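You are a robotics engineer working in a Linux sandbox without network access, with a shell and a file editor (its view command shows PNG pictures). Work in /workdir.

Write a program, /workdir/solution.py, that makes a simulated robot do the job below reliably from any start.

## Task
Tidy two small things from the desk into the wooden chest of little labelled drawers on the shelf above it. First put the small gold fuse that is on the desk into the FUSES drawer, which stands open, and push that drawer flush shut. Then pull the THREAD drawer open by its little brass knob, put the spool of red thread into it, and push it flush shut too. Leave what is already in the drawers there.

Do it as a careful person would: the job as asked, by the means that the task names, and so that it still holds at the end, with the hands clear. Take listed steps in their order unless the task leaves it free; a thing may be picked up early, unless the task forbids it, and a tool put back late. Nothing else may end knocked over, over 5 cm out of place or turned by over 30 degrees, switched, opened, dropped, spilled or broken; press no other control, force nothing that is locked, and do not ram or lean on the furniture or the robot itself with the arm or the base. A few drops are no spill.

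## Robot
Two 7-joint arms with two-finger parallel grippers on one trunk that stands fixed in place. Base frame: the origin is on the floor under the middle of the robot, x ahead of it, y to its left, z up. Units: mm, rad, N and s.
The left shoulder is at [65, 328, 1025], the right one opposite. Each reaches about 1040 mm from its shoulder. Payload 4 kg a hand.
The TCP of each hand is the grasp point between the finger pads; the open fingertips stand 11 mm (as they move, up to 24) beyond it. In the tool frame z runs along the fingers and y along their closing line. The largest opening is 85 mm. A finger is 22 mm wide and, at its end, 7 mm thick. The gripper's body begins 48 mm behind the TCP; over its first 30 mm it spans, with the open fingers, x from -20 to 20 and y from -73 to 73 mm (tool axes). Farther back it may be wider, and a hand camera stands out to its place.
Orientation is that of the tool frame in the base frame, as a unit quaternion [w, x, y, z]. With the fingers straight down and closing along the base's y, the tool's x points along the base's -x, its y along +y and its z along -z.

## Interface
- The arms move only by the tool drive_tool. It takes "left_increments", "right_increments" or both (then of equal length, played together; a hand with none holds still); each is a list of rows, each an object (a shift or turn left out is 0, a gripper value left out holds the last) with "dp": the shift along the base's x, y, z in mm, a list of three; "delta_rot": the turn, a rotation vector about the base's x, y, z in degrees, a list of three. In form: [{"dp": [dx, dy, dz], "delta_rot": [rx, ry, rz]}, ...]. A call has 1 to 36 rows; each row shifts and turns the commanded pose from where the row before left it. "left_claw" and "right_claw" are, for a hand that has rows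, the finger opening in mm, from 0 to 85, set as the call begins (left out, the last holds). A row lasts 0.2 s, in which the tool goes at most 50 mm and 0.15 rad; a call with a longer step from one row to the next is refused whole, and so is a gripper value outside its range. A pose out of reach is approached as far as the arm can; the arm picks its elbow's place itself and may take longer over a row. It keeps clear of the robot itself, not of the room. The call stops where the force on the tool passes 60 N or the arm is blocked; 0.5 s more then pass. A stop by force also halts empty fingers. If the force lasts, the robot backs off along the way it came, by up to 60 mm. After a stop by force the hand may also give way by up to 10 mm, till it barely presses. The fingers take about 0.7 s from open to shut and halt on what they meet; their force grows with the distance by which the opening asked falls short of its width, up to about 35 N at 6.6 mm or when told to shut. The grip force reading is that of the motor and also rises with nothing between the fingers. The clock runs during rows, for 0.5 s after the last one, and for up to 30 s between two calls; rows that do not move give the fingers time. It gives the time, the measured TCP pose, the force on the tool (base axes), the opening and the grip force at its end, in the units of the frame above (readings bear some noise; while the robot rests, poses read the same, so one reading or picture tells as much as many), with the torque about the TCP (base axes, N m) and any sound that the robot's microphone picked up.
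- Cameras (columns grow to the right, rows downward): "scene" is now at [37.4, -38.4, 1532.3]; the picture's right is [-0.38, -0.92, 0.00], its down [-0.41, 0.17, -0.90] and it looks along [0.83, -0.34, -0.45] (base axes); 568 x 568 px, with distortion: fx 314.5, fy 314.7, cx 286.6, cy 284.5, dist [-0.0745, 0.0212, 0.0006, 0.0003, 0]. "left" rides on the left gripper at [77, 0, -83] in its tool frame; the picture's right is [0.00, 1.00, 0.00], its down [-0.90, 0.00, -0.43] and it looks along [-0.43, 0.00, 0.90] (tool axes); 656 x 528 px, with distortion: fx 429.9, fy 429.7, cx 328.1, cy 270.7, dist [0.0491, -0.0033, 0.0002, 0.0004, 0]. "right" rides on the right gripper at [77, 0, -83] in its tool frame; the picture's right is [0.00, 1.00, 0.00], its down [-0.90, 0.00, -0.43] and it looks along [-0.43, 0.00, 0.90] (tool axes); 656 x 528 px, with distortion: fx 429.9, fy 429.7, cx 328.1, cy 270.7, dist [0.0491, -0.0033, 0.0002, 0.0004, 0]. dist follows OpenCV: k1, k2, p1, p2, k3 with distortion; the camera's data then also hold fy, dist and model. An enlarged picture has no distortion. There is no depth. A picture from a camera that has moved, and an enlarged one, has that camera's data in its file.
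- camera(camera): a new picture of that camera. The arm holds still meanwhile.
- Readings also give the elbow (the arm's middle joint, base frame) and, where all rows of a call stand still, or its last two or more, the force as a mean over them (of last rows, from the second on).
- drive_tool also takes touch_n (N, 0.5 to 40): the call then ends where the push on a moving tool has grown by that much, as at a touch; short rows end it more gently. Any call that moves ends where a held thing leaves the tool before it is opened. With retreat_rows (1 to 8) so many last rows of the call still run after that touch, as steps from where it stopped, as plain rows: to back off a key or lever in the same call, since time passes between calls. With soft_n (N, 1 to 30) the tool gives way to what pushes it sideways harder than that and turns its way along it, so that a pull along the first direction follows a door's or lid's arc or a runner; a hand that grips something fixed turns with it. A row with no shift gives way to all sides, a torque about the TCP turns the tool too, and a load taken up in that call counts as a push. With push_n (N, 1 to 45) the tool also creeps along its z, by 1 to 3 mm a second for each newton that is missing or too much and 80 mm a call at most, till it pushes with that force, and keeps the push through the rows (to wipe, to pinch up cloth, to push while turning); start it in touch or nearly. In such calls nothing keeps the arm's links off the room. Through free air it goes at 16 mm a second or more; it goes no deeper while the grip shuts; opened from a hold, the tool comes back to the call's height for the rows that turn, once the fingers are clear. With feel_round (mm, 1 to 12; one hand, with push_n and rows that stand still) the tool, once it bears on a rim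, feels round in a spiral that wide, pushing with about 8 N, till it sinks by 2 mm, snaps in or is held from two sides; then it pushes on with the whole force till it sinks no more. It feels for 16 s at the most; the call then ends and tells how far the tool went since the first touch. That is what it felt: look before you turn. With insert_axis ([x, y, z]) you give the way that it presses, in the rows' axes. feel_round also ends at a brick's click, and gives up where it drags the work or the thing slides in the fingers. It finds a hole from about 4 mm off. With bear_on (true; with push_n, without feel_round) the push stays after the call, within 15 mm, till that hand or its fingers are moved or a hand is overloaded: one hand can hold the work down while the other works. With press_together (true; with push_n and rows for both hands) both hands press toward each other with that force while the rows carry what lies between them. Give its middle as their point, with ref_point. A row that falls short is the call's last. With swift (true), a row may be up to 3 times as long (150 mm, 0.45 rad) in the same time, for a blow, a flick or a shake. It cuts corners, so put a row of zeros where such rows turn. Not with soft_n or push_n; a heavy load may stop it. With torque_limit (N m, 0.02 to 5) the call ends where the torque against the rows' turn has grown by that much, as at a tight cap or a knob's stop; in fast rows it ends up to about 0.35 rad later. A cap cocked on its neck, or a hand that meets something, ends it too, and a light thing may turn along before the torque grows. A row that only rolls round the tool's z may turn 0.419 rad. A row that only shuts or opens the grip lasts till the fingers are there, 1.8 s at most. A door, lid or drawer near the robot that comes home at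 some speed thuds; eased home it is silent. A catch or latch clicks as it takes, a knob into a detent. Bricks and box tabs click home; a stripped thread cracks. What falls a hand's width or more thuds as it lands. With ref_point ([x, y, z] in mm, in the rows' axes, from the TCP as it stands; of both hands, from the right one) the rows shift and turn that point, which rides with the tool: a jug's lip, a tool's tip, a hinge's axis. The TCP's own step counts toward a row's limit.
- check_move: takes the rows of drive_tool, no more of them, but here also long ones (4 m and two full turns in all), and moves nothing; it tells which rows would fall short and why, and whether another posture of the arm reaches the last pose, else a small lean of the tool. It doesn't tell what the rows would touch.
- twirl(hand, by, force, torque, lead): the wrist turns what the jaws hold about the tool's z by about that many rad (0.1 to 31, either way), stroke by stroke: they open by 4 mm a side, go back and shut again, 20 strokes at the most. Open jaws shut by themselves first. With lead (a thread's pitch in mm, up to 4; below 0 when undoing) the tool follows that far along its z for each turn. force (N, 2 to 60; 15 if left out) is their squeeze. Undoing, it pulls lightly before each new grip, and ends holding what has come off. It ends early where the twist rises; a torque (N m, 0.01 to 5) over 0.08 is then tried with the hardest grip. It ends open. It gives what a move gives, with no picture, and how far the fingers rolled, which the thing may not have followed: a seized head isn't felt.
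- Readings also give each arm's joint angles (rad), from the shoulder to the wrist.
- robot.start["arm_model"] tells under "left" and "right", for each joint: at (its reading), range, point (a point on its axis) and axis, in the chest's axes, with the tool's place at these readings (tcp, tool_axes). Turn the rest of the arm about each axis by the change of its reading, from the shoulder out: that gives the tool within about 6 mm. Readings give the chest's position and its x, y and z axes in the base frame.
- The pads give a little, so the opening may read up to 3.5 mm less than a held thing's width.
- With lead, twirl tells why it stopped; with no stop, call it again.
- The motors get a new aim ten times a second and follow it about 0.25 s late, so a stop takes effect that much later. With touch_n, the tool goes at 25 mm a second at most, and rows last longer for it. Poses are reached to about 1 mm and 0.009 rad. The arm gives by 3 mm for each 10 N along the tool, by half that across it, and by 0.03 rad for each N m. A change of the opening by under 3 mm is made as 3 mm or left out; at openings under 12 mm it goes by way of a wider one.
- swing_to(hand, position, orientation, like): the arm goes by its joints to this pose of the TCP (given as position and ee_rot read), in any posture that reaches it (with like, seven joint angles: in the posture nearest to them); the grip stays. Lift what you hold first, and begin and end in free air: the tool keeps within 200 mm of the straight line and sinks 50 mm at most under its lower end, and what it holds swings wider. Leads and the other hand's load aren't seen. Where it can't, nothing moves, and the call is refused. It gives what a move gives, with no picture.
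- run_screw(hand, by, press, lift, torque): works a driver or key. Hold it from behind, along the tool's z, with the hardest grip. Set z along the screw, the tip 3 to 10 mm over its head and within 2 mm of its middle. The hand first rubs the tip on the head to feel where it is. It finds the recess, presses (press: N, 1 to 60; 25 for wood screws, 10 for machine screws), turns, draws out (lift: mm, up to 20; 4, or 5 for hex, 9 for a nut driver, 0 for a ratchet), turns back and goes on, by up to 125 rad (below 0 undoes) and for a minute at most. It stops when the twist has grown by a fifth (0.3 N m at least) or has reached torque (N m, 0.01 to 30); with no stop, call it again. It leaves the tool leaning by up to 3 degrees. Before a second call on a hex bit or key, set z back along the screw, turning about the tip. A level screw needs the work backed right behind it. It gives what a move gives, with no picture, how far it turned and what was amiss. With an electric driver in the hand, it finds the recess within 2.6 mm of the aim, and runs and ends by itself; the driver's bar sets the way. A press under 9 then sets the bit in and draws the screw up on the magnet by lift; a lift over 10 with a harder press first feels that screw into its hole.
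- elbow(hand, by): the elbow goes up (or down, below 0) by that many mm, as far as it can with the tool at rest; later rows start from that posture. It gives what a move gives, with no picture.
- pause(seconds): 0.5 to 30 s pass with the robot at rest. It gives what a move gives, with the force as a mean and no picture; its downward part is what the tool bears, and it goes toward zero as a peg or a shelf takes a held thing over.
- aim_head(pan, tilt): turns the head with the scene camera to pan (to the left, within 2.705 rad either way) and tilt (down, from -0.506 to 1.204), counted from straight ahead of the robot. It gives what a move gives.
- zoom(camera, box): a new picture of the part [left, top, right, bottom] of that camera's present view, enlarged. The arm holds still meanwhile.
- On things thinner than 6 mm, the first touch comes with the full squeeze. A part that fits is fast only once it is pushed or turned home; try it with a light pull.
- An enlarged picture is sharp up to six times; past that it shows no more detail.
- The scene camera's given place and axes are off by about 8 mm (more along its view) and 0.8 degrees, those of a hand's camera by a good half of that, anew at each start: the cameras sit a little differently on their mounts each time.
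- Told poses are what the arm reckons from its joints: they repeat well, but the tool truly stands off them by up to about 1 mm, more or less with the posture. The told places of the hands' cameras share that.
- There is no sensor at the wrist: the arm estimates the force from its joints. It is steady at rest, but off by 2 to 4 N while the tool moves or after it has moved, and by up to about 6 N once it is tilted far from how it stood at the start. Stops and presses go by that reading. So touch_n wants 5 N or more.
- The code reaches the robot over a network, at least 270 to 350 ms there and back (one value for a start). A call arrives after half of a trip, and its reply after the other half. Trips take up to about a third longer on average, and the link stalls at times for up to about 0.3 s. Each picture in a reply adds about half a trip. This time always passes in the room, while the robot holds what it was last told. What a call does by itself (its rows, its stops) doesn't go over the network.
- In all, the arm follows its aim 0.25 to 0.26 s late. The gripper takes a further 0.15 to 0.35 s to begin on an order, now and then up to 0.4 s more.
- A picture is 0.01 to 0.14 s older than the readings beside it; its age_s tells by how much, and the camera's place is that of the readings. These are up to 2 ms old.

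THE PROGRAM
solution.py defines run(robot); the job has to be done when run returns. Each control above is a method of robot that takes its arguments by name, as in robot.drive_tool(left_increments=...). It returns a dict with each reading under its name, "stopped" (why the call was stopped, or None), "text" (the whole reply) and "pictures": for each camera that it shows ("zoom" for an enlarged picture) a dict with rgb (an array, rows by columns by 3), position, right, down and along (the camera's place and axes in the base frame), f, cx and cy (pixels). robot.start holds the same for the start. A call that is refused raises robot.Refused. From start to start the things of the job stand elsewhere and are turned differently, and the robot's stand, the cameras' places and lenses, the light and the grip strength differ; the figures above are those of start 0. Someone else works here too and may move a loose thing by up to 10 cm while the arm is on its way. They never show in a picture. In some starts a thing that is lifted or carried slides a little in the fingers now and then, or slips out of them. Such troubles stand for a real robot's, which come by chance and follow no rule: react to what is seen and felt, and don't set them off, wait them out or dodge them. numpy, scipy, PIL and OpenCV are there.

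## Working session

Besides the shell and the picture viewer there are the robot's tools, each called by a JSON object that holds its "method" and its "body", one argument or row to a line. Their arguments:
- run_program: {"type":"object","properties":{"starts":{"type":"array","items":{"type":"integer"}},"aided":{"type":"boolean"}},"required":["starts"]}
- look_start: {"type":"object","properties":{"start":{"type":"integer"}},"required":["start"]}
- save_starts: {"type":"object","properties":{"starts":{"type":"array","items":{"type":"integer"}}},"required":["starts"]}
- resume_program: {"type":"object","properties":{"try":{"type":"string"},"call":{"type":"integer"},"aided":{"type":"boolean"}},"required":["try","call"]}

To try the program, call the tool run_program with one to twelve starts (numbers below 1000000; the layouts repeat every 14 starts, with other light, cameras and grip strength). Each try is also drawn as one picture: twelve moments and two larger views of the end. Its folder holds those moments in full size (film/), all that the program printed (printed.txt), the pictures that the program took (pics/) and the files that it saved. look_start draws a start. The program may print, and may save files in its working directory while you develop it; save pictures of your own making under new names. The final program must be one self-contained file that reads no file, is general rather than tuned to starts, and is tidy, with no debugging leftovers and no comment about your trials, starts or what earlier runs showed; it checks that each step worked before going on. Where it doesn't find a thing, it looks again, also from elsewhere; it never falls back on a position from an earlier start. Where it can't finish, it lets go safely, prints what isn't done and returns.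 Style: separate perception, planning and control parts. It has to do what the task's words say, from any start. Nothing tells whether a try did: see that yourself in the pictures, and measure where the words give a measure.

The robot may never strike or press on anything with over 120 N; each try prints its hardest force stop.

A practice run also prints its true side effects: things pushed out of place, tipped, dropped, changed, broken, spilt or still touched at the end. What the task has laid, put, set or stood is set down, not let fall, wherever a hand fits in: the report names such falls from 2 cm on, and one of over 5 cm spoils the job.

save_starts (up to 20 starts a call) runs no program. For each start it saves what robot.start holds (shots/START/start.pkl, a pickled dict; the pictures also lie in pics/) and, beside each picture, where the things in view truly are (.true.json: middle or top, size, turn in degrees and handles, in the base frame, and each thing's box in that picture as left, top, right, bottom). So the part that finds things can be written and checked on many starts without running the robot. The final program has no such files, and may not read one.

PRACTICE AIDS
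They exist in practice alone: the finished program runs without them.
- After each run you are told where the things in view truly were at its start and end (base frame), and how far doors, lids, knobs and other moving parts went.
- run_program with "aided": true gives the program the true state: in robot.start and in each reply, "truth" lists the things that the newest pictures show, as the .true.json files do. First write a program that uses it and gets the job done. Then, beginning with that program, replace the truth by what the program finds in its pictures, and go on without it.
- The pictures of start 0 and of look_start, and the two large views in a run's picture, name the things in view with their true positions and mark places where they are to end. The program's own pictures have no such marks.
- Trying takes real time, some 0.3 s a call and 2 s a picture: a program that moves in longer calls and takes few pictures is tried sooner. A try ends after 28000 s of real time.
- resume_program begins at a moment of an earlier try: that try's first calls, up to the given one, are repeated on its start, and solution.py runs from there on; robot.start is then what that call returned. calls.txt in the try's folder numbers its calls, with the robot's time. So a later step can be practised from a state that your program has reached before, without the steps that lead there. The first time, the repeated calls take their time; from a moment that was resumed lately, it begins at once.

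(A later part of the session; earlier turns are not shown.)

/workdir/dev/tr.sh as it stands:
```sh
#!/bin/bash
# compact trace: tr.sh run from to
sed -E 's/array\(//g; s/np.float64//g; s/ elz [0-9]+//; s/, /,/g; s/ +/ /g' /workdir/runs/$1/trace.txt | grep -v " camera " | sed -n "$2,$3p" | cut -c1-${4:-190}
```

```bash
cd /workdir && grep -n "raised" runs/020_start64/trace.txt runs/020_start53/trace.txt; dev/tr.sh 020_start64 1 400 210 | tail -32; echo; dev/tr.sh 020_start53 1 400 210 | tail -26
```

```text
runs/020_start64/trace.txt:77:## pick_up raised Missed the fuse is no longer where it was
runs/020_start64/trace.txt:206:## put_in raised Trouble the left hand fell 6 mm short
runs/020_start53/trace.txt:250:## put_in raised Trouble the right hand fell 7 mm short
153 swing_to REFUSED : it found no way there; nothing moved [ 718. 47. 1354.] [0.3,0.3,0.0,1.2,-0.8,0.5,0.8]
154 swing_to REFUSED : it found no way there; nothing moved [ 689. 54. 1335.] [0.4,0.2,-0.0,1.4,-0.3,0.4,0.3]
155 swing l 0 t 365.0 [689.2,54.4,1334.6] F [-3.2,-2.9,0.7] op 22.0 q [-0.3,0.3,-1.0,1.4,-2.5,-0.4,2.7] dq 0.27 off 0.44 dt 4.7
156 swing_to REFUSED : it found no way there; nothing moved [ 718. 47. 1354.] [0.3,0.3,0.0,1.2,-0.8,0.5,0.8]
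157 swing_to REFUSED : it found no way there; nothing moved [ 689. 54. 1335.] [0.4,0.2,-0.0,1.4,-0.3,0.4,0.3]
158 swing_to REFUSED : it found no way there; nothing moved [ 689. 54. 1335.] [0.4,0.2,-0.0,1.4,-0.3,0.4,0.3]
159 swing l 0 t 368.4 [688.7,53.9,1334.9] F [-3.4,-3.2,0.5] op 22.0 q [-0.3,0.3,-1.0,1.4,-2.5,-0.4,2.7] dq 0.44 off 0.44 dt 3.4
160 swing_to REFUSED : it found no way there; nothing moved [ 689. 54. 1335.] [0.4,0.2,-0.0,1.4,-0.3,0.4,0.3]
161 swing_to REFUSED : it found no way there; nothing moved [ 678. 50. 1335.] [0.4,0.2,-0.0,1.4,-0.2,0.3,0.2]
162 swing_to REFUSED : it found no way there; nothing moved [ 686. 53. 1335.] [0.4,0.2,-0.0,1.4,-0.3,0.3,0.3]
163 swing l 0 t 371.8 [686.4,53.3,1334.6] F [-2.9,-3.1,0.7] op 22.0 q [-0.3,0.3,-1.0,1.4,-2.5,-0.4,2.7] dq 0.44 off 0.44 dt 3.4
164 swing_to REFUSED : it found no way there; nothing moved [ 678. 50. 1335.] [0.4,0.2,-0.0,1.4,-0.2,0.3,0.2]
165 swing_to REFUSED : it found no way there; nothing moved [ 738. 50. 1354.] [0.3,0.3,-0.0,1.2,-0.5,0.5,0.6]
166 swing_to REFUSED : it found no way there; nothing moved [ 699. 52. 1339.] [0.3,0.2,-0.0,1.3,-0.4,0.4,0.4]
167 swing_to REFUSED : it found no way there; nothing moved [ 712. 52. 1344.] [0.3,0.3,-0.0,1.3,-0.4,0.4,0.5]
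168 swing_to REFUSED : it found no way there; nothing moved [ 725. 51. 1349.] [0.3,0.3,-0.0,1.2,-0.5,0.5,0.5]
170 drive l 2 {'touch_n': 14.0} t 377.7 [738.2,49.2,1354.1] F [-3.2,-2.8,-0.3] op 22.0 q [-0.3,0.5,-1.2,1.1,-2.4,-0.5,2.9] 
171 swing_to REFUSED : it found no way there; nothing moved [ 718. 47. 1354.] [0.3,0.3,0.0,1.2,-0.8,0.5,0.8]
172 swing_to REFUSED : it found no way there; nothing moved [ 733. 49. 1354.] [0.3,0.3,-0.0,1.2,-0.6,0.5,0.6]
173 swing_to REFUSED : it found no way there; nothing moved [ 728. 48. 1354.] [0.3,0.3,-0.0,1.2,-0.6,0.5,0.7]
174 swing_to REFUSED : it found no way there; nothing moved [ 723. 47. 1354.] [0.3,0.3,-0.0,1.2,-0.7,0.5,0.7]
176 drive l 1 {'touch_n': 14.0} t 381.8 [718.0,47.6,1353.6] F [-3.5,-2.3,0.9] op 22.0 q [-0.4,0.6,-1.4,1.2,-2.3,-0.5,2.9] 
178 drive l 9 t 386.7 [840.0,48.6,1352.8] F [-3.0,-2.8,-0.1] op 22.0 q [-0.1,1.1,-2.1,0.7,-1.4,-1.0,3.1] 
179 drive l 1 t 387.7 [839.8,48.6,1353.2] F [-3.1,-2.8,0.0] op 22.0 q [-0.1,1.1,-2.1,0.7,-1.4,-1.0,3.1] 
180 drive l 28 {'touch_n': 7.0} t 394.1 [840.3,46.3,1314.0] F [-1.0,-2.1,5.2] op 22.0 q [-0.1,1.1,-2.1,0.8,-1.4,-1.0,3.0] 
## release fuse at [37.4 -9.7 6.9] fall 41.3 pitch 18 yaw -36
181 drive l 1 {'left_claw': 27.0} t 396.0 [840.5,46.9,1314.5] F [-0.8,-1.4,2.5] op 27.2 q [-0.1,1.1,-2.1,0.8,-1.4,-1.0,3.0] 
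182 drive l 4 t 397.6 [840.0,45.4,1346.0] F [-2.4,-2.5,1.5] op 27.6 q [-0.1,1.0,-2.0,0.7,-1.5,-1.0,3.0] 
183 drive l 1 t 398.6 [839.3,45.3,1348.5] F [-2.9,-2.2,1.8] op 27.6 q [-0.1,1.0,-2.0,0.7,-1.5,-1.0,3.1] 
## put_in raised Trouble the left hand fell 6 mm short
185 drive l 5 {'touch_n': 14.0} t 406.1 [738.1,131.3,1347.7] F [-3.2,-4.1,1.3] op 27.6 q [-0.5,1.0,-2.1,1.2,-1.5,-1.0,2.8] 
187 drive l 21 {'touch_n': 14.0} t 432.6 [358.0,515.6,1083.8] F [-1.4,-0.7,0.1] op 27.6 q [-1.6,1.0,-2.4,2.1,-2.0,-1.7,1.8] 

193 swing_to REFUSED : it found no way there; nothing moved [ 608. -261. 1298.] [0.2,-0.1,-0.0,1.7,0.4,0.4,-0.5]
194 swing_to REFUSED : it found no way there; nothing moved [ 646. -245. 1247.] [0.3,0.0,-0.0,1.8,1.0,0.3,-1.1]
195 swing r 0 t 523.4 [646.1,-245.2,1246.7] F [1.6,-1.3,1.2] op 28.9 q [0.3,0.0,-0.0,1.8,-2.2,-0.4,2.1] dq 0.18 off 0.02 dt 3.8
196 swing_to REFUSED : it found no way there; nothing moved [ 608. -261. 1298.] [0.2,-0.1,-0.0,1.7,0.4,0.4,-0.5]
197 swing_to REFUSED : it found no way there; nothing moved [ 719. -287. 1366.] [-0.1,0.2,0.0,1.2,-0.6,0.7,0.7]
198 swing_to REFUSED : it found no way there; nothing moved [ 664. -256. 1276.] [0.2,0.0,-0.0,1.7,0.4,0.3,-0.4]
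199 swing r 0 t 529.8 [664.1,-255.8,1276.5] F [0.1,0.8,2.3] op 28.9 q [0.2,0.0,-0.0,1.7,-2.8,-0.3,2.7] dq 0.69 off 0.01 dt 6.4
200 swing_to REFUSED : it found no way there; nothing moved [ 719. -287. 1366.] [-0.1,0.2,0.0,1.2,-0.6,0.7,0.7]
201 swing_to REFUSED : it found no way there; nothing moved [ 719. -287. 1366.] [-0.1,0.2,0.0,1.2,-0.6,0.7,0.7]
202 swing_to REFUSED : it found no way there; nothing moved [ 678. -264. 1299.] [0.1,0.1,0.0,1.6,-0.1,0.3,0.1]
203 swing_to REFUSED : it found no way there; nothing moved [ 691. -272. 1321.] [0.0,0.1,0.0,1.5,-0.4,0.5,0.4]
204 swing_to REFUSED : it found no way there; nothing moved [ 705. -280. 1343.] [-0.0,0.1,0.0,1.3,-0.5,0.6,0.6]
206 drive r 4 {'touch_n': 14.0} t 541.8 [718.3,-287.3,1365.8] F [2.7,-0.7,3.0] op 28.9 q [-0.8,0.8,-1.9,1.2,-1.9,-1.0,2.7] 
208 drive r 10 t 546.0 [853.6,-288.2,1364.8] F [1.3,-0.8,3.3] op 28.9 q [-0.3,1.0,-2.1,0.6,-1.4,-1.2,3.1] 
209 drive r 1 t 547.0 [853.4,-288.5,1365.0] F [1.3,-0.8,3.3] op 28.9 q [-0.3,1.0,-2.1,0.6,-1.4,-1.2,3.1] 
210 drive r 30 {'touch_n': 7.0} t 553.8 [855.9,-286.4,1321.7] F [2.6,1.3,6.2] op 28.9 q [-0.4,1.1,-2.1,0.8,-1.4,-1.2,3.0] 
## release spool at [ 52.4 -19.9 9.2] fall 37.1 pitch 24 yaw 18
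211 drive r 1 {'right_claw': 35.0} t 555.2 [856.8,-285.8,1321.2] F [1.5,3.8,5.5] op 35.1 q [-0.4,1.1,-2.1,0.8,-1.4,-1.2,3.0] 
212 drive r 4 t 557.0 [856.4,-288.5,1355.7] F [1.5,-2.2,3.9] op 35.6 q [-0.4,1.0,-2.0,0.6,-1.5,-1.2,3.1] 
213 drive r 1 t 558.1 [856.3,-286.8,1358.3] F [0.3,-2.3,4.0] op 35.6 q [-0.3,1.0,-2.0,0.6,-1.5,-1.2,3.1] 
## put_in raised Trouble the right hand fell 7 mm short
215 drive r 2 {'touch_n': 14.0} t 562.5 [797.2,-287.3,1358.3] F [1.5,-1.4,2.1] op 35.6 q [-0.5,1.0,-2.1,0.9,-1.5,-1.2,2.9] 
216 swing r 0 t 568.2 [687.4,-343.8,1289.2] F [2.2,-0.9,2.1] op 35.6 q [-1.0,0.3,-1.2,1.4,-2.8,-0.6,3.0] dq 1.31 off 0.08 dt 5.7
217 swing r 0 t 578.0 [541.4,-395.5,1231.8] F [0.9,-1.0,2.9] op 35.6 q [-0.1,-0.3,0.0,2.1,-0.0,0.1,0.0] dq 2.98 off 0.02 dt 9.8
218 swing r 0 t 580.7 [358.2,-514.5,1083.4] F [0.4,-0.1,2.9] op 35.6 q [-0.5,-0.3,0.0,2.2,0.0,0.7,-0.0] dq 0.60 off 0.02 dt 2.7
219 swing r 0 t 581.8 [358.0,-514.6,1083.5] F [0.4,-0.4,2.6] op 35.6 q [-0.5,-0.3,0.0,2.2,0.0,0.7,-0.0] dq 0.02 off 0.02 dt 1.1
```

```bash
cd /workdir && dev/tr.sh 020_start64 1 400 200 | sed -n '44,146p' | grep -v '^#  find'
```

```text
54 swing l 0 t 153.6 [798.0,330.2,966.8] F [-1.2,-1.6,1.2] op 85.1 q [-0.1,0.7,0.1,1.2,2.4,-0.7,-2.0] dq 0.21 off 0.01 dt 6.3
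55 check_move left hand would fall short: row 1 (row 1: joint 7 at its end (1 is at the shoulder); short by 16.0 mm and 0.122 rad; another posture of the arm reaches the last
56 swing l 0 t 158.4 [797.5,297.2,966.7] F [-0.7,-1.6,0.7] op 85.1 q [0.1,0.7,0.2,1.3,2.6,-0.6,-2.6] dq 0.69 off 0.09 dt 4.8
57 swing l 0 t 167.0 [545.2,315.3,1231.2] F [-2.0,-2.5,0.5] op 85.1 q [0.1,-0.3,0.0,2.1,0.1,0.1,-0.1] dq 2.64 off 0.10 dt 8.6
58 swing l 0 t 170.4 [798.2,286.6,966.6] F [-1.2,-1.4,1.6] op 85.1 q [0.0,0.7,-0.0,1.3,-0.1,0.6,0.1] dq 0.96 off 0.02 dt 3.4
59 swing l 0 t 173.5 [870.6,242.0,955.0] F [-0.7,-2.1,-0.6] op 85.1 q [0.2,1.1,0.1,0.5,0.2,1.1,-0.6] dq 0.74 off 0.05 dt 3.1
## grip fuse head 18 pitch 61 / 21.0 op 29 clear -4.8 cost 160 True
61 drive l 1 {'left_claw': 29.0} t 175.4 [870.9,242.2,955.8] F [-0.6,-2.2,-0.5] op 28.9 q [0.2,1.1,0.1,0.5,0.2,1.1,-0.6] 
62 drive l 20 {'touch_n': 7.0} t 180.2 [870.5,242.1,856.1] F [-0.5,-1.4,0.5] op 28.9 q [0.2,1.1,0.0,0.7,0.3,0.9,-0.6] 
## fit 1 [877.2 208.5 774. ] 0.0 [ 59.2 -14.5 0. ]
64 drive l 9 t 183.4 [870.4,241.9,956.3] F [-1.0,-1.9,0.0] op 28.9 q [0.2,1.1,0.0,0.5,0.2,1.1,-0.6] 
## pick_up raised Missed the fuse is no longer where it was
65 drive l 1 {'left_claw': 85.0} t 185.2 [870.5,241.9,956.1] F [-0.8,-1.6,-0.5] op 85.1 q [0.2,1.1,0.0,0.5,0.2,1.1,-0.6] 
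66 swing l 0 t 188.5 [821.0,234.4,964.0] F [-0.9,-1.0,0.1] op 85.1 q [0.2,0.8,0.0,1.1,0.4,0.7,-0.7] dq 0.53 off 0.03 dt 3.3
67 swing l 0 t 194.3 [673.4,210.5,988.7] F [-1.7,-2.8,0.1] op 85.1 q [0.4,0.4,0.0,1.9,-1.3,-0.3,1.0] dq 1.69 off 0.03 dt 5.8
69 swing l 0 t 204.3 [702.0,314.7,987.1] F [-1.9,-1.7,1.3] op 85.1 q [-0.1,0.5,0.0,1.9,1.6,-0.2,-1.4] dq 2.92 off 0.01 dt 10.0
71 swing l 0 t 211.5 [820.3,296.7,976.9] F [-1.1,-2.6,0.3] op 85.1 q [-0.0,0.7,0.0,1.3,-0.3,0.5,0.4] dq 1.89 off 0.01 dt 7.2
73 swing l 0 t 216.5 [784.0,186.2,976.8] F [-1.2,-1.7,0.3] op 85.1 q [0.3,0.7,0.0,1.3,0.5,0.5,-0.8] dq 1.18 off 0.02 dt 5.0
# find [([818.0,223.0],0.88,''),([819.0,223.0],0.88,''),([851.0,203.0],0.16,'')]
# find [([818.0,223.0],0.89,''),([818.0,223.0],0.88,'')]
## fit 4 [954. 155.5 773.4] 0.0 L [136. -67.5 -0.6]
## fit 4 [818.3 223.6 774.2] 0.88 [0.3 0.6 0.2]
75 swing l 0 t 225.1 [618.5,193.8,988.3] F [-1.2,-2.6,0.5] op 85.1 q [0.4,0.4,0.0,2.1,-1.2,-0.4,0.9] dq 1.74 off 0.02 dt 8.6
77 swing l 0 t 234.0 [649.2,297.8,988.1] F [-1.5,-2.4,1.9] op 85.1 q [-0.1,0.4,-0.1,2.0,1.4,-0.2,-1.1] dq 2.57 off 0.05 dt 8.9
79 swing l 0 t 240.4 [766.2,278.4,977.3] F [-1.9,-1.7,0.6] op 85.1 q [-0.0,0.6,-0.0,1.5,-0.3,0.4,0.4] dq 1.67 off 0.05 dt 6.4
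81 swing l 0 t 245.9 [728.9,168.7,977.3] F [-1.0,-1.3,0.0] op 85.1 q [0.4,0.6,0.1,1.5,0.6,0.5,-0.9] dq 1.35 off 0.05 dt 5.5
# find [([819.0,223.0],0.87,''),([819.0,223.0],0.87,''),([843.0,204.0],0.17,'')]
# find [([818.0,223.0],0.88,''),([818.0,223.0],0.88,'')]
## fit 4 [818.2 223.7 774. ] 0.87 [0.2 0.7 0. ]
## survey fuse [872.7 243. 760. ] z 760.0 ('free',0.87,1.0,'err',[0.2,0.7,0. ]))
## locate done; cpu 29
83 swing l 0 t 251.6 [742.1,56.1,977.1] F [-0.2,-1.4,0.1] op 85.1 q [0.6,0.8,0.0,1.0,0.7,1.0,-1.3] dq 0.51 off 0.03 dt 5.7
85 swing l 0 t 254.0 [724.4,-54.6,962.8] F [0.1,-2.2,-0.7] op 85.1 q [0.8,1.0,-0.0,1.0,1.0,1.0,-1.6] dq 0.29 off 0.01 dt 2.4
87 swing l 0 t 260.7 [510.0,147.3,1231.8] F [-2.0,-1.9,0.1] op 85.1 q [0.4,-0.3,0.0,2.1,0.0,0.1,-0.0] dq 1.61 off 0.04 dt 6.7
88 swing l 0 t 263.1 [553.0,241.8,957.5] F [-2.2,-2.3,1.4] op 85.1 q [0.3,0.3,0.0,2.4,-0.4,-0.4,0.2] dq 0.52 off 0.02 dt 2.4
90 swing l 0 t 268.8 [607.5,303.4,960.4] F [-2.7,-1.6,0.7] op 85.1 q [-0.1,0.4,-0.0,2.2,0.8,-0.5,-0.5] dq 1.21 off 0.02 dt 5.7
91 swing l 0 t 273.1 [772.1,490.0,968.2] F [-3.1,-1.4,0.1] op 85.1 q [-0.6,1.0,0.1,0.9,1.9,-1.4,-1.2] dq 1.31 off 0.04 dt 4.3
93 swing l 0 t 276.9 [765.4,400.0,977.3] F [-1.6,-1.4,0.4] op 85.1 q [-0.3,0.7,0.1,1.3,2.3,-0.8,-1.8] dq 0.58 off 0.01 dt 3.8
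95 swing l 0 t 285.9 [801.6,227.9,984.5] F [-2.1,-2.4,1.3] op 85.1 q [0.1,0.7,-0.0,1.7,0.4,-0.4,-0.3] dq 1.98 off 0.01 dt 9.0
## grip fuse head -14 pitch 25 / 21.0 op 29 clear 6.1 cost 31 True
97 drive l 1 {'left_claw': 29.0} t 287.8 [801.8,227.9,984.7] F [-2.2,-2.4,1.3] op 28.9 q [0.1,0.7,-0.0,1.7,0.4,-0.4,-0.3] 
98 drive l 27 {'touch_n': 7.0} t 294.0 [802.0,228.4,850.1] F [-1.9,-2.8,-0.2] op 28.9 q [0.1,1.0,0.1,1.8,0.3,-0.7,-0.2] 
## fit 1 [817.9 223.5 774. ] 0.86 [-0.1 0.5 0. ]
100 drive l 1 t 295.6 [802.1,227.1,848.6] F [-1.7,-2.1,0.0] op 28.9 q [0.1,1.0,0.1,1.8,0.3,-0.7,-0.2] 
101 drive l 1 t 296.6 [801.0,227.2,849.8] F [-1.5,-2.4,-0.2] op 28.9 q [0.1,1.0,0.1,1.8,0.2,-0.7,-0.2] 
102 drive l 12 {'touch_n': 7.0} t 299.8 [802.6,227.4,795.4] F [-2.7,-3.5,-0.1] op 28.9 q [0.1,1.1,0.1,1.7,0.2,-0.8,-0.1] 
103 drive l 1 {'left_claw': 0.0} t 301.2 [802.6,227.4,795.5] F [-2.5,-3.4,0.2] op 22.0 q [0.1,1.1,0.1,1.7,0.2,-0.8,-0.1] 
104 drive l 16 t 305.2 [803.1,227.9,985.2] F [-1.9,-2.5,0.9] op 22.0 q [0.1,0.7,-0.0,1.7,0.4,-0.4,-0.2] 
## pick_up done; cpu 33
105 swing l 0 t 312.4 [678.5,136.8,1170.0] F [-2.6,-2.1,0.4] op 22.0 q [0.4,0.2,0.0,1.8,-1.4,-0.1,1.4] dq 1.80 off 0.03 dt 7.2
106 swing_to REFUSED : it found no way there; nothing moved [ 718. 45. 1354.] [0.3,0.3,-0.0,1.2,-0.4,0.5,0.4]
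107 swing_to REFUSED : it found no way there; nothing moved [ 688. 114. 1216.] [0.4,0.2,0.0,1.7,0.2,0.1,-0.3]
108 swing l 0 t 318.5 [688.3,113.6,1216.6] F [-2.2,-2.5,0.3] op 22.0 q [0.2,0.2,-0.2,1.7,-2.5,-0.1,2.6] dq 1.20 off 0.05 dt 6.1
109 swing_to REFUSED : it found no way there; nothing moved [ 718. 45. 1354.] [0.3,0.3,-0.0,1.2,-0.4,0.5,0.4]
110 swing_to REFUSED : it found no way there; nothing moved [ 718. 45. 1354.] [0.3,0.3,-0.0,1.2,-0.4,0.5,0.4]
111 swing_to REFUSED : it found no way there; nothing moved [ 696. 96. 1251.] [0.3,0.2,-0.0,1.6,-0.1,0.2,0.1]
112 swing_to REFUSED : it found no way there; nothing moved [ 696. 96. 1251.] [0.4,0.2,0.1,1.6,2.9,-0.2,-2.9]
113 swing l 0 t 322.9 [695.8,96.0,1250.6] F [-2.5,-3.6,0.9] op 22.0 q [-0.1,0.2,-0.5,1.6,-2.6,-0.2,2.7] dq 0.48 off 0.41 dt 4.4
114 swing_to REFUSED : it found no way there; nothing moved [ 718. 45. 1354.] [0.3,0.3,-0.0,1.2,-0.4,0.5,0.4]
115 swing_to REFUSED : it found no way there; nothing moved [ 696. 96. 1251.] [0.3,0.2,-0.0,1.6,-0.1,0.2,0.1]
116 swing_to REFUSED : it found no way there; nothing moved [ 696. 96. 1251.] [0.3,0.2,-0.0,1.6,-0.1,0.2,0.1]
117 swing_to REFUSED : it found no way there; nothing moved [ 696. 96. 1251.] [0.4,0.2,0.1,1.6,2.9,-0.2,-2.9]
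118 swing l 0 t 327.2 [695.7,96.0,1251.1] F [-2.2,-3.5,0.9] op 22.0 q [-0.1,0.2,-0.5,1.6,-2.6,-0.2,2.7] dq 0.41 off 0.41 dt 4.3
119 swing_to REFUSED : it found no way there; nothing moved [ 696. 96. 1251.] [0.3,0.2,-0.0,1.6,-0.1,0.2,0.1]
120 swing_to REFUSED : it found no way there; nothing moved [ 678. 70. 1303.] [0.4,0.2,-0.0,1.4,0.2,0.4,-0.2]
121 swing_to REFUSED : it found no way there; nothing moved [ 691. 90. 1264.] [0.4,0.2,-0.0,1.5,0.0,0.2,-0.0]
122 swing_to REFUSED : it found no way there; nothing moved [ 691. 90. 1264.] [0.5,0.2,0.2,1.5,3.0,-0.3,-3.0]
123 swing l 0 t 331.3 [691.7,89.5,1264.5] F [-1.9,-2.8,-0.4] op 22.0 q [-0.1,0.2,-0.6,1.5,-2.5,-0.3,2.6] dq 0.43 off 0.51 dt 4.1
124 swing_to REFUSED : it found no way there; nothing moved [ 678. 70. 1303.] [0.4,0.2,-0.0,1.4,0.2,0.4,-0.2]
125 swing_to REFUSED : it found no way there; nothing moved [ 608. 67. 1309.] [0.4,0.0,-0.0,1.6,0.0,0.3,-0.0]
126 swing_to REFUSED : it found no way there; nothing moved [ 671. 84. 1276.] [0.4,0.2,-0.0,1.6,-0.0,0.3,0.0]
127 swing l 0 t 335.1 [671.1,83.9,1275.8] F [-2.1,-2.7,0.2] op 22.0 q [-0.2,0.2,-0.7,1.5,-2.5,-0.3,2.6] dq 0.51 off 0.60 dt 3.8
128 swing_to REFUSED : it found no way there; nothing moved [ 608. 67. 1309.] [0.4,0.0,-0.0,1.6,0.0,0.3,-0.0]
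129 swing_to REFUSED : it found no way there; nothing moved [ 715. 41. 1354.] [0.5,0.3,0.0,1.2,0.4,0.4,-0.4]
130 swing_to REFUSED : it found no way there; nothing moved [ 682. 73. 1295.] [0.4,0.2,0.0,1.5,0.1,0.3,-0.2]
131 swing l 0 t 341.1 [681.9,72.5,1295.6] F [-2.8,-1.1,-0.6] op 22.0 q [0.3,0.2,-0.2,1.5,-2.8,-0.3,2.8] dq 0.66 off 0.12 dt 6.0
132 swing_to REFUSED : it found no way there; nothing moved [ 715. 41. 1354.] [0.5,0.3,0.0,1.2,0.4,0.4,-0.4]
133 swing_to REFUSED : it found no way there; nothing moved [ 715. 41. 1354.] [0.5,0.3,0.0,1.2,0.4,0.4,-0.4]
134 swing_to REFUSED : it found no way there; nothing moved [ 690. 65. 1310.] [0.4,0.2,0.0,1.4,0.2,0.3,-0.3]
135 swing l 0 t 344.4 [690.3,65.2,1310.4] F [-2.4,-2.9,-1.9] op 22.0 q [0.2,0.2,-0.2,1.4,-2.7,-0.3,2.7] dq 0.12 off 0.18 dt 3.3
136 swing_to REFUSED : it found no way there; nothing moved [ 715. 41. 1354.] [0.5,0.3,0.0,1.2,0.4,0.4,-0.4]
137 swing_to REFUSED : it found no way there; nothing moved [ 690. 65. 1310.] [0.4,0.2,0.0,1.4,0.2,0.3,-0.2]
138 swing_to REFUSED : it found no way there; nothing moved [ 690. 65. 1310.] [0.4,0.2,0.0,1.4,0.2,0.3,-0.2]
139 swing l 0 t 348.0 [690.0,65.2,1310.3] F [-2.4,-2.7,-1.5] op 22.0 q [0.2,0.2,-0.3,1.4,-2.7,-0.3,2.7] dq 0.17 off 0.25 dt 3.6
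140 swing_to REFUSED : it found no way there; nothing moved [ 690. 65. 1310.] [0.4,0.2,0.0,1.4,0.2,0.3,-0.2]
141 swing_to REFUSED : it found no way there; nothing moved [ 678. 53. 1332.] [0.5,0.2,-0.0,1.4,0.3,0.4,-0.3]
142 swing_to REFUSED : it found no way there; nothing moved [ 687. 62. 1316.] [0.4,0.2,0.0,1.4,0.2,0.3,-0.3]
143 swing l 0 t 351.8 [686.8,62.1,1315.3] F [-2.4,-2.7,-1.2] op 22.0 q [0.3,0.2,-0.2,1.4,-2.8,-0.3,2.8] dq 0.26 off 0.10 dt 3.8
144 swing_to REFUSED : it found no way there; nothing moved [ 678. 53. 1332.] [0.5,0.2,-0.0,1.4,0.3,0.4,-0.3]
145 swing_to REFUSED : it found no way there; nothing moved [ 608. 52. 1335.] [0.6,0.0,-0.0,1.6,0.7,0.4,-0.7]
146 swing_to REFUSED : it found no way there; nothing moved [ 667. 59. 1320.] [0.5,0.1,-0.0,1.5,0.4,0.3,-0.4]
147 swing l 0 t 354.9 [666.8,59.7,1320.3] F [-2.4,-2.3,-0.5] op 22.0 q [0.4,0.2,-0.1,1.5,-2.7,-0.4,2.7] dq 0.12 off 0.08 dt 3.1
148 swing_to REFUSED : it found no way there; nothing moved [ 608. 52. 1335.] [0.6,0.0,-0.0,1.6,0.7,0.4,-0.7]
149 swing_to REFUSED : it found no way there; nothing moved [ 718. 47. 1354.] [0.3,0.3,0.0,1.2,-0.8,0.5,0.8]
150 swing_to REFUSED : it found no way there; nothing moved [ 680. 56. 1329.] [0.4,0.2,-0.0,1.4,0.0,0.3,-0.0]
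151 swing l 0 t 360.3 [679.5,56.6,1328.9] F [-2.9,-1.9,1.3] op 22.0 q [0.2,0.2,-0.3,1.4,-2.9,-0.3,3.0] dq 0.36 off 0.13 dt 5.4
152 swing_to REFUSED : it found no way there; nothing moved [ 718. 47. 1354.] [0.3,0.3,0.0,1.2,-0.8,0.5,0.8]
153 swing_to REFUSED : it found no way there; nothing moved [ 718. 47. 1354.] [0.3,0.3,0.0,1.2,-0.8,0.5,0.8]
154 swing_to REFUSED : it found no way there; nothing moved [ 689. 54. 1335.] [0.4,0.2,-0.0,1.4,-0.3,0.4,0.3]
155 swing l 0 t 365.0 [689.2,54.4,1334.6] F [-3.2,-2.9,0.7] op 22.0 q [-0.3,0.3,-1.0,1.4,-2.5,-0.4,2.7] dq 0.27 off 0.44 dt 4.7
156 swing_to REFUSED : it found no way there; nothing moved [ 718. 47. 1354.] [0.3,0.3,0.0,1.2,-0.8,0.5,0.8]
157 swing_to REFUSED : it found no way there; nothing moved [ 689. 54. 1335.] [0.4,0.2,-0.0,1.4,-0.3,0.4,0.3]
158 swing_to REFUSED : it found no way there; nothing moved [ 689. 54. 1335.] [0.4,0.2,-0.0,1.4,-0.3,0.4,0.3]
```

```bash
cd /workdir && dev/tr.sh 020_start53 1 400 200 | tail -75 | head -50 | grep -v '^#  find'
```

```text
148 swing r 0 t 433.6 [394.9,-214.6,989.0] F [1.1,-1.8,2.7] op 85.3 q [0.5,-0.2,-0.0,2.4,0.6,0.3,-0.8] dq 0.91 off 0.02 dt 6.1
149 swing_to REFUSED : it found no way there; nothing moved [ 391. -131. 987.] [-1.0,-0.9,-1.2,2.4,-1.2,0.5,0.4]
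150 swing_to REFUSED : it found no way there; nothing moved [ 391. -131. 987.] [-1.0,-0.9,-1.2,2.4,-1.2,0.5,0.4]
151 swing r 0 t 438.8 [394.0,-193.4,988.9] F [2.2,-2.1,1.7] op 85.3 q [0.5,-0.1,-0.1,2.4,1.0,0.4,-1.4] dq 0.62 off 0.07 dt 5.2
152 swing_to REFUSED : it found no way there; nothing moved [ 391. -131. 987.] [-1.0,-0.9,-1.2,2.4,-1.2,0.5,0.4]
153 swing r 0 t 440.2 [394.0,-193.5,988.9] F [2.2,-2.1,1.7] op 85.3 q [0.5,-0.1,-0.1,2.4,1.0,0.4,-1.4] dq 0.08 off 0.08 dt 1.4
154 swing_to REFUSED : it found no way there; nothing moved [ 391. -131. 987.] [-1.0,-0.9,-1.2,2.4,-1.2,0.5,0.4]
155 swing r 0 t 443.8 [393.4,-178.2,988.7] F [0.8,0.3,2.2] op 85.3 q [0.7,-0.1,-0.1,2.4,1.2,0.5,-1.8] dq 0.32 off 0.07 dt 3.6
156 swing_to REFUSED : it found no way there; nothing moved [ 391. -131. 987.] [-1.0,-0.9,-1.2,2.4,-1.2,0.5,0.4]
157 swing r 0 t 445.3 [393.3,-178.3,988.8] F [0.8,0.3,2.2] op 85.3 q [0.7,-0.1,-0.1,2.4,1.2,0.5,-1.8] dq 0.07 off 0.07 dt 1.5
158 swing_to REFUSED : it found no way there; nothing moved [ 391. -131. 987.] [-1.0,-0.9,-1.2,2.4,-1.2,0.5,0.4]
159 swing_to REFUSED : it found no way there; nothing moved [ 393. -167. 988.] [-1.2,-1.0,-1.0,2.4,-1.3,0.9,0.9]
160 swing r 0 t 448.8 [392.4,-166.3,987.7] F [2.0,-3.0,2.0] op 85.3 q [0.7,-0.0,-0.2,2.4,1.3,0.6,-1.9] dq 0.16 off 0.12 dt 3.5
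161 swing_to REFUSED : it found no way there; nothing moved [ 391. -131. 987.] [-1.0,-0.9,-1.2,2.4,-1.2,0.5,0.4]
162 swing r 0 t 452.1 [460.4,-232.6,987.5] F [0.9,-0.2,1.4] op 85.3 q [0.5,-0.0,0.1,2.4,1.5,0.3,-1.8] dq 0.31 off 0.08 dt 3.3
163 swing r 0 t 459.2 [528.3,-299.2,987.7] F [1.6,-0.6,1.3] op 85.3 q [0.2,0.1,0.1,2.3,0.2,-0.0,-0.2] dq 2.12 off 0.56 dt 7.1
164 swing_to REFUSED : it found no way there; nothing moved [ 391. -131. 987.] [-1.0,-0.9,-1.2,2.4,-1.2,0.5,0.4]
165 swing r 0 t 466.7 [459.5,-214.8,987.7] F [0.2,-2.1,1.2] op 85.3 q [0.7,0.0,0.1,2.4,-1.5,-0.4,1.1] dq 1.72 off 0.18 dt 7.5
166 swing_to REFUSED : it found no way there; nothing moved [ 391. -131. 987.] [-1.0,-0.9,-1.2,2.4,-1.2,0.5,0.4]
167 swing r 0 t 471.0 [508.9,-125.4,976.6] F [0.9,-0.4,2.8] op 85.3 q [0.7,0.2,-0.0,2.1,-2.0,-0.5,1.5] dq 0.54 off 0.02 dt 4.3
169 swing r 0 t 475.2 [496.2,-240.2,977.2] F [-0.5,-2.4,1.9] op 85.3 q [0.2,0.1,0.1,2.3,-1.2,0.2,1.3] dq 0.86 off 0.09 dt 4.2
# find [([574.0,-168.0],0.9,''),([574.0,-168.0],0.9,''),([585.0,-300.0],0.12,'L')]
# find [([573.0,-167.0],0.88,''),([573.0,-167.0],0.88,''),([588.0,-298.0],0.12,'L')]
## fit 3 [ 573.4 -167.5 781.8] 0.9 [ 0.4 0.5 -0.2]
## survey spool [ 571.9 -167.5 760. ] z 759.75 ('free',1.0,1.0,'err',[ 0.4, 0.5,-0.2]))
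## locate done; cpu 55
171 swing r 0 t 484.3 [556.6,-163.4,995.4] F [1.6,-0.8,2.7] op 85.3 q [0.8,0.4,-0.1,2.2,-1.3,-1.0,0.5] dq 1.14 off 0.01 dt 9.1
## grip spool head -13 pitch 24 / 24.0 op 46 clear 15.3 cost 1 True
173 drive r 1 {'right_claw': 46.0} t 486.2 [556.5,-163.8,995.1] F [1.7,-0.7,2.7] op 46.3 q [0.8,0.4,-0.1,2.2,-1.3,-1.0,0.5] 
174 drive r 27 {'touch_n': 7.0} t 492.4 [556.6,-163.6,861.0] F [0.6,-0.8,3.7] op 46.3 q [0.8,0.9,-0.0,2.3,-1.0,-1.2,0.0] 
## fit 1 [ 573.2 -167.3 781.8] 0.91 [ 0.2 0.7 -0.2]
176 drive r 1 t 494.1 [556.3,-163.7,860.3] F [0.3,-0.3,3.6] op 46.3 q [0.8,0.9,-0.0,2.3,-1.0,-1.2,0.0] 
177 drive r 11 {'touch_n': 7.0} t 497.1 [556.9,-164.0,805.1] F [0.8,-0.3,4.0] op 46.3 q [0.8,1.0,-0.0,2.2,-1.0,-1.3,-0.1] 
178 drive r 1 {'right_claw': 0.0} t 499.2 [556.9,-164.0,805.4] F [0.8,-0.3,4.1] op 28.9 q [0.8,1.0,-0.0,2.3,-1.0,-1.3,-0.1] 
179 drive r 16 t 503.3 [556.3,-162.6,996.2] F [1.1,-1.2,0.7] op 28.9 q [0.8,0.4,-0.0,2.2,-1.3,-1.0,0.5] 
## pick_up done; cpu 57
180 swing r 0 t 506.9 [596.7,-192.9,1089.2] F [0.6,-1.2,1.6] op 28.9 q [0.6,0.2,0.0,2.1,-1.3,-0.7,0.8] dq 0.36 off 0.04 dt 3.6
181 swing_to REFUSED : it found no way there; nothing moved [ 718. -283. 1366.] [0.0,0.2,0.0,1.2,-0.1,0.6,0.1]
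182 swing_to REFUSED : it found no way there; nothing moved [ 718. -283. 1366.] [0.0,0.2,0.0,1.2,-0.1,0.6,0.1]
183 swing r 0 t 510.8 [626.8,-215.8,1158.5] F [1.4,-0.7,1.1] op 28.9 q [0.4,0.1,-0.0,2.0,-1.5,-0.5,1.2] dq 0.38 off 0.02 dt 3.9
184 swing_to REFUSED : it found no way there; nothing moved [ 718. -283. 1366.] [0.0,0.2,0.0,1.2,-0.1,0.6,0.1]
185 swing_to REFUSED : it found no way there; nothing moved [ 678. -249. 1262.] [0.3,0.1,-0.0,1.6,0.9,0.4,-1.0]
186 swing r 0 t 513.9 [639.3,-224.8,1184.4] F [1.6,0.3,1.4] op 28.9 q [0.4,0.1,0.0,1.9,-1.6,-0.4,1.4] dq 0.21 off 0.04 dt 3.1
187 swing_to REFUSED : it found no way there; nothing moved [ 678. -249. 1262.] [0.3,0.1,-0.0,1.6,0.9,0.4,-1.0]
188 swing r 0 t 515.4 [639.3,-224.6,1184.2] F [1.6,0.2,1.4] op 28.9 q [0.4,0.1,0.0,1.9,-1.6,-0.4,1.4] dq 0.04 off 0.04 dt 1.5
189 swing_to REFUSED : it found no way there; nothing moved [ 718. -283. 1366.] [0.0,0.2,0.0,1.2,-0.1,0.6,0.1]
190 swing_to REFUSED : it found no way there; nothing moved [ 659. -239. 1230.] [0.3,0.1,-0.0,1.8,1.1,0.3,-1.2]
191 swing r 0 t 519.6 [659.3,-239.5,1229.8] F [-0.1,-0.3,3.0] op 28.9 q [0.3,0.1,0.0,1.8,-2.0,-0.3,1.9] dq 0.47 off 0.04 dt 4.2
192 swing_to REFUSED : it found no way there; nothing moved [ 718. -283. 1366.] [0.0,0.2,0.0,1.2,-0.1,0.6,0.1]
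193 swing_to REFUSED : it found no way there; nothing moved [ 608. -261. 1298.] [0.2,-0.1,-0.0,1.7,0.4,0.4,-0.5]
```

```bash
cd /workdir && cat > dev/t15.py <<'E'
import re, glob, sys, numpy as np
for f in sorted(glob.glob('runs/0[12]*/trace.txt')):
    q={}; held=False; pos={}
    for l in open(f):
        if l.startswith('## pick_up done'): held=True
        if l.startswith('## release') or 'slipped' in l: held=False
        m=re.match(r'(\d+) (swing|drive) ([lr]) .*? t [\d.]+ (\[[^]]*\]).* op ([\d.]+) q (\[[^]]*\])',l)
        if m:
            s=m[3]; new=np.array(eval(m[6])); 
            if m[2]=='swing' and s in q and held and (q[s][5]*new[5]<0):
                print(f[5:16],m[1],s,q[s],new,pos[s],m[4])
            q[s]=new; pos[s]=m[4]
        elif 'REFUSED' in l and held and '020' not in f: print(f[5:16],l[:40],q)
E
python3 dev/t15.py | cut -c1-200
```

```text
012_start8/ 148 r [ 0.7  0.5 -0.   2.2 -0.  -0.7  0. ] [ 0.5  0.3  0.   1.2  0.4  0.6 -0.4] [544.2, 50.1, 995.7] [716.0, -84.2, 1366.6]
012_start9/ 47 l [ 0.4  0.4 -0.   2.2 -0.  -0.5  0. ] [ 0.3  0.3 -0.   1.2 -0.3  0.5  0.4] [626.2, 107.0, 986.3] [716.1, 45.1, 1355.5]
013_start19 115 r [-0.1  0.4  0.   2.  -0.6 -0.3  0.4] [ 0.1  0.3 -0.   1.   0.7  1.1 -0.8] [679.4, -410.0, 988.0] [678.4, -409.8, 1357.5]
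013_start19 179 swing_to REFUSED swing_to was refuse {'l': array([ 0.1, -0.4,  0.3,  2.2, -0.1,  0.6,  0.3]), 'r': array([ 0.3,  0.3,  0. ,  2.1, -1.4, -0.6,  0.9])}
013_start25 121 r [ 0.6  0.7 -0.   1.7 -0.  -0.3  0. ] [ 0.4  0.2  0.   1.2  0.6  0.7 -0.7] [673.0, 122.4, 985.9] [715.5, -165.1, 1355.5]
013_start25 182 r [ 0.3  0.5 -0.   2.1 -0.  -0.6  0. ] [ 0.2  0.2  0.   1.2  0.2  0.6 -0.2] [656.0, -110.3, 995.1] [716.5, -281.1, 1366.2]
015_start10 51 swing_to REFUSED swing_to was refused {'l': array([ 0.1, -0.4,  0.3,  2.2, -0.1,  0.6,  0.3]), 'r': array([ 0.8,  0.6,  0. ,  1.7, -1.3, -0.6,  0.9])}
015_start10 117 swing_to REFUSED swing_to was refuse {'l': array([ 0.1, -0.4,  0.3,  2.2, -0.1,  0.6,  0.3]), 'r': array([ 0.8,  0.6, -0. ,  1.9, -1.4, -1. ,  0.7])}
015_start12 51 l [-0.3  0.5 -0.   2.1  0.4 -0.4 -0.2] [ 0.2  0.2 -0.   1.2  0.3  0.7 -0.3] [679.6, 427.4, 986.6] [718.7, 250.2, 1354.3]
015_start12 124 l [ 0.3  0.3  0.   2.  -0.6 -0.5  0.5] [ 0.3  0.2 -0.   1.2 -0.1  0.5  0.1] [702.2, 239.0, 1091.9] [720.5, 123.6, 1367.1]
015_start13 61 l [-0.2  0.6  0.   1.8  0.  -0.3 -0. ] [ 0.   0.3  0.   1.7  0.4  0.2 -0.5] [753.9, 460.0, 986.5] [735.3, 355.3, 1172.1]
015_start13 135 swing_to REFUSED swing_to was refuse {'l': array([ 0.3,  0.2,  0. ,  1.8, -1.4, -0.3,  1.2]), 'r': array([ 0.1, -0.4,  0.3,  2.2, -0.1,  0.6,  0.3])}
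015_start30 122 swing_to REFUSED swing_to was refuse {'l': array([ 0.1, -0.4,  0.3,  2.2, -0.1,  0.6,  0.3]), 'r': array([-0.7,  0.4, -0. ,  2.1,  1.1, -0.5, -0.7])}
016_start37 240 swing_to REFUSED swing_to was refuse {'l': array([-0.3, -0.4,  0.1,  2.2, -0.4,  0.7,  0.6]), 'r': array([ 0.6,  0.6, -0.1,  1.2,  0.1,  1.1,  2.7])}
016_start40 282 swing_to REFUSED swing_to was refuse {'l': array([ 0.2,  0.7, -0.1,  1.2,  0.3,  1.2,  2. ]), 'r': array([ 0.1, -0.4,  0.3,  2.2, -0.1,  0.6,  0.3])}
017_start38 139 swing_to REFUSED swing_to was refuse {'l': array([-0.6, -0.3, -0. ,  2.2, -0. ,  0.7,  0. ]), 'r': array([ 0.3,  1.2, -0.7,  0.5, -2.7, -1.7,  1.9])}
017_start50 136 l [ 0.2  0.4 -0.   1.8  0.2 -0.2 -0.2] [ 0.3  0.3 -0.1  1.2 -0.3  0.5  0.4] [750.9, 189.9, 1079.4] [715.9, 43.3, 1356.5]
018_start49 224 swing_to REFUSED swing_to was refuse {'l': array([-0.5, -0.3,  0. ,  2.2,  0. ,  0.7, -0. ]), 'r': array([-0. ,  0.3,  0. ,  2.1, -1.6, -0.6,  1.1])}
018_start55 94 l [-0.3  0.5 -0.   1.9  0.4 -0.4 -0.3] [ 0.2  0.2 -0.   1.2  0.3  0.7 -0.3] [729.0, 454.8, 987.8] [716.1, 251.0, 1356.8]
018_start55 210 swing_to REFUSED swing_to was refuse {'l': array([ 0.3,  0.2,  0. ,  1.8, -1.1, -0.2,  1. ]), 'r': array([-0.6, -0.3, -0. ,  2.2, -0. ,  0.7, -0. ])}
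018_start55 211 swing_to REFUSED swing_to was refuse {'l': array([ 0.3,  0.2,  0. ,  1.8, -1.1, -0.2,  1. ]), 'r': array([-0.6, -0.3, -0. ,  2.2, -0. ,  0.7, -0. ])}
020_start53 64 r [ 0.6  0.7 -0.   1.6 -0.  -0.2  0. ] [ 0.4  0.2  0.   1.2  0.6  0.7 -0.7] [674.2, 122.6, 984.9] [714.6, -165.5, 1355.6]
020_start53 137 r [ 0.4  0.4  0.   1.8  0.   0.1 -0. ] [ 0.2  0.2 -0.   2.2  0.6 -0.1 -0.6] [662.0, -109.4, 1000.9] [562.4, -170.5, 1000.1]
```

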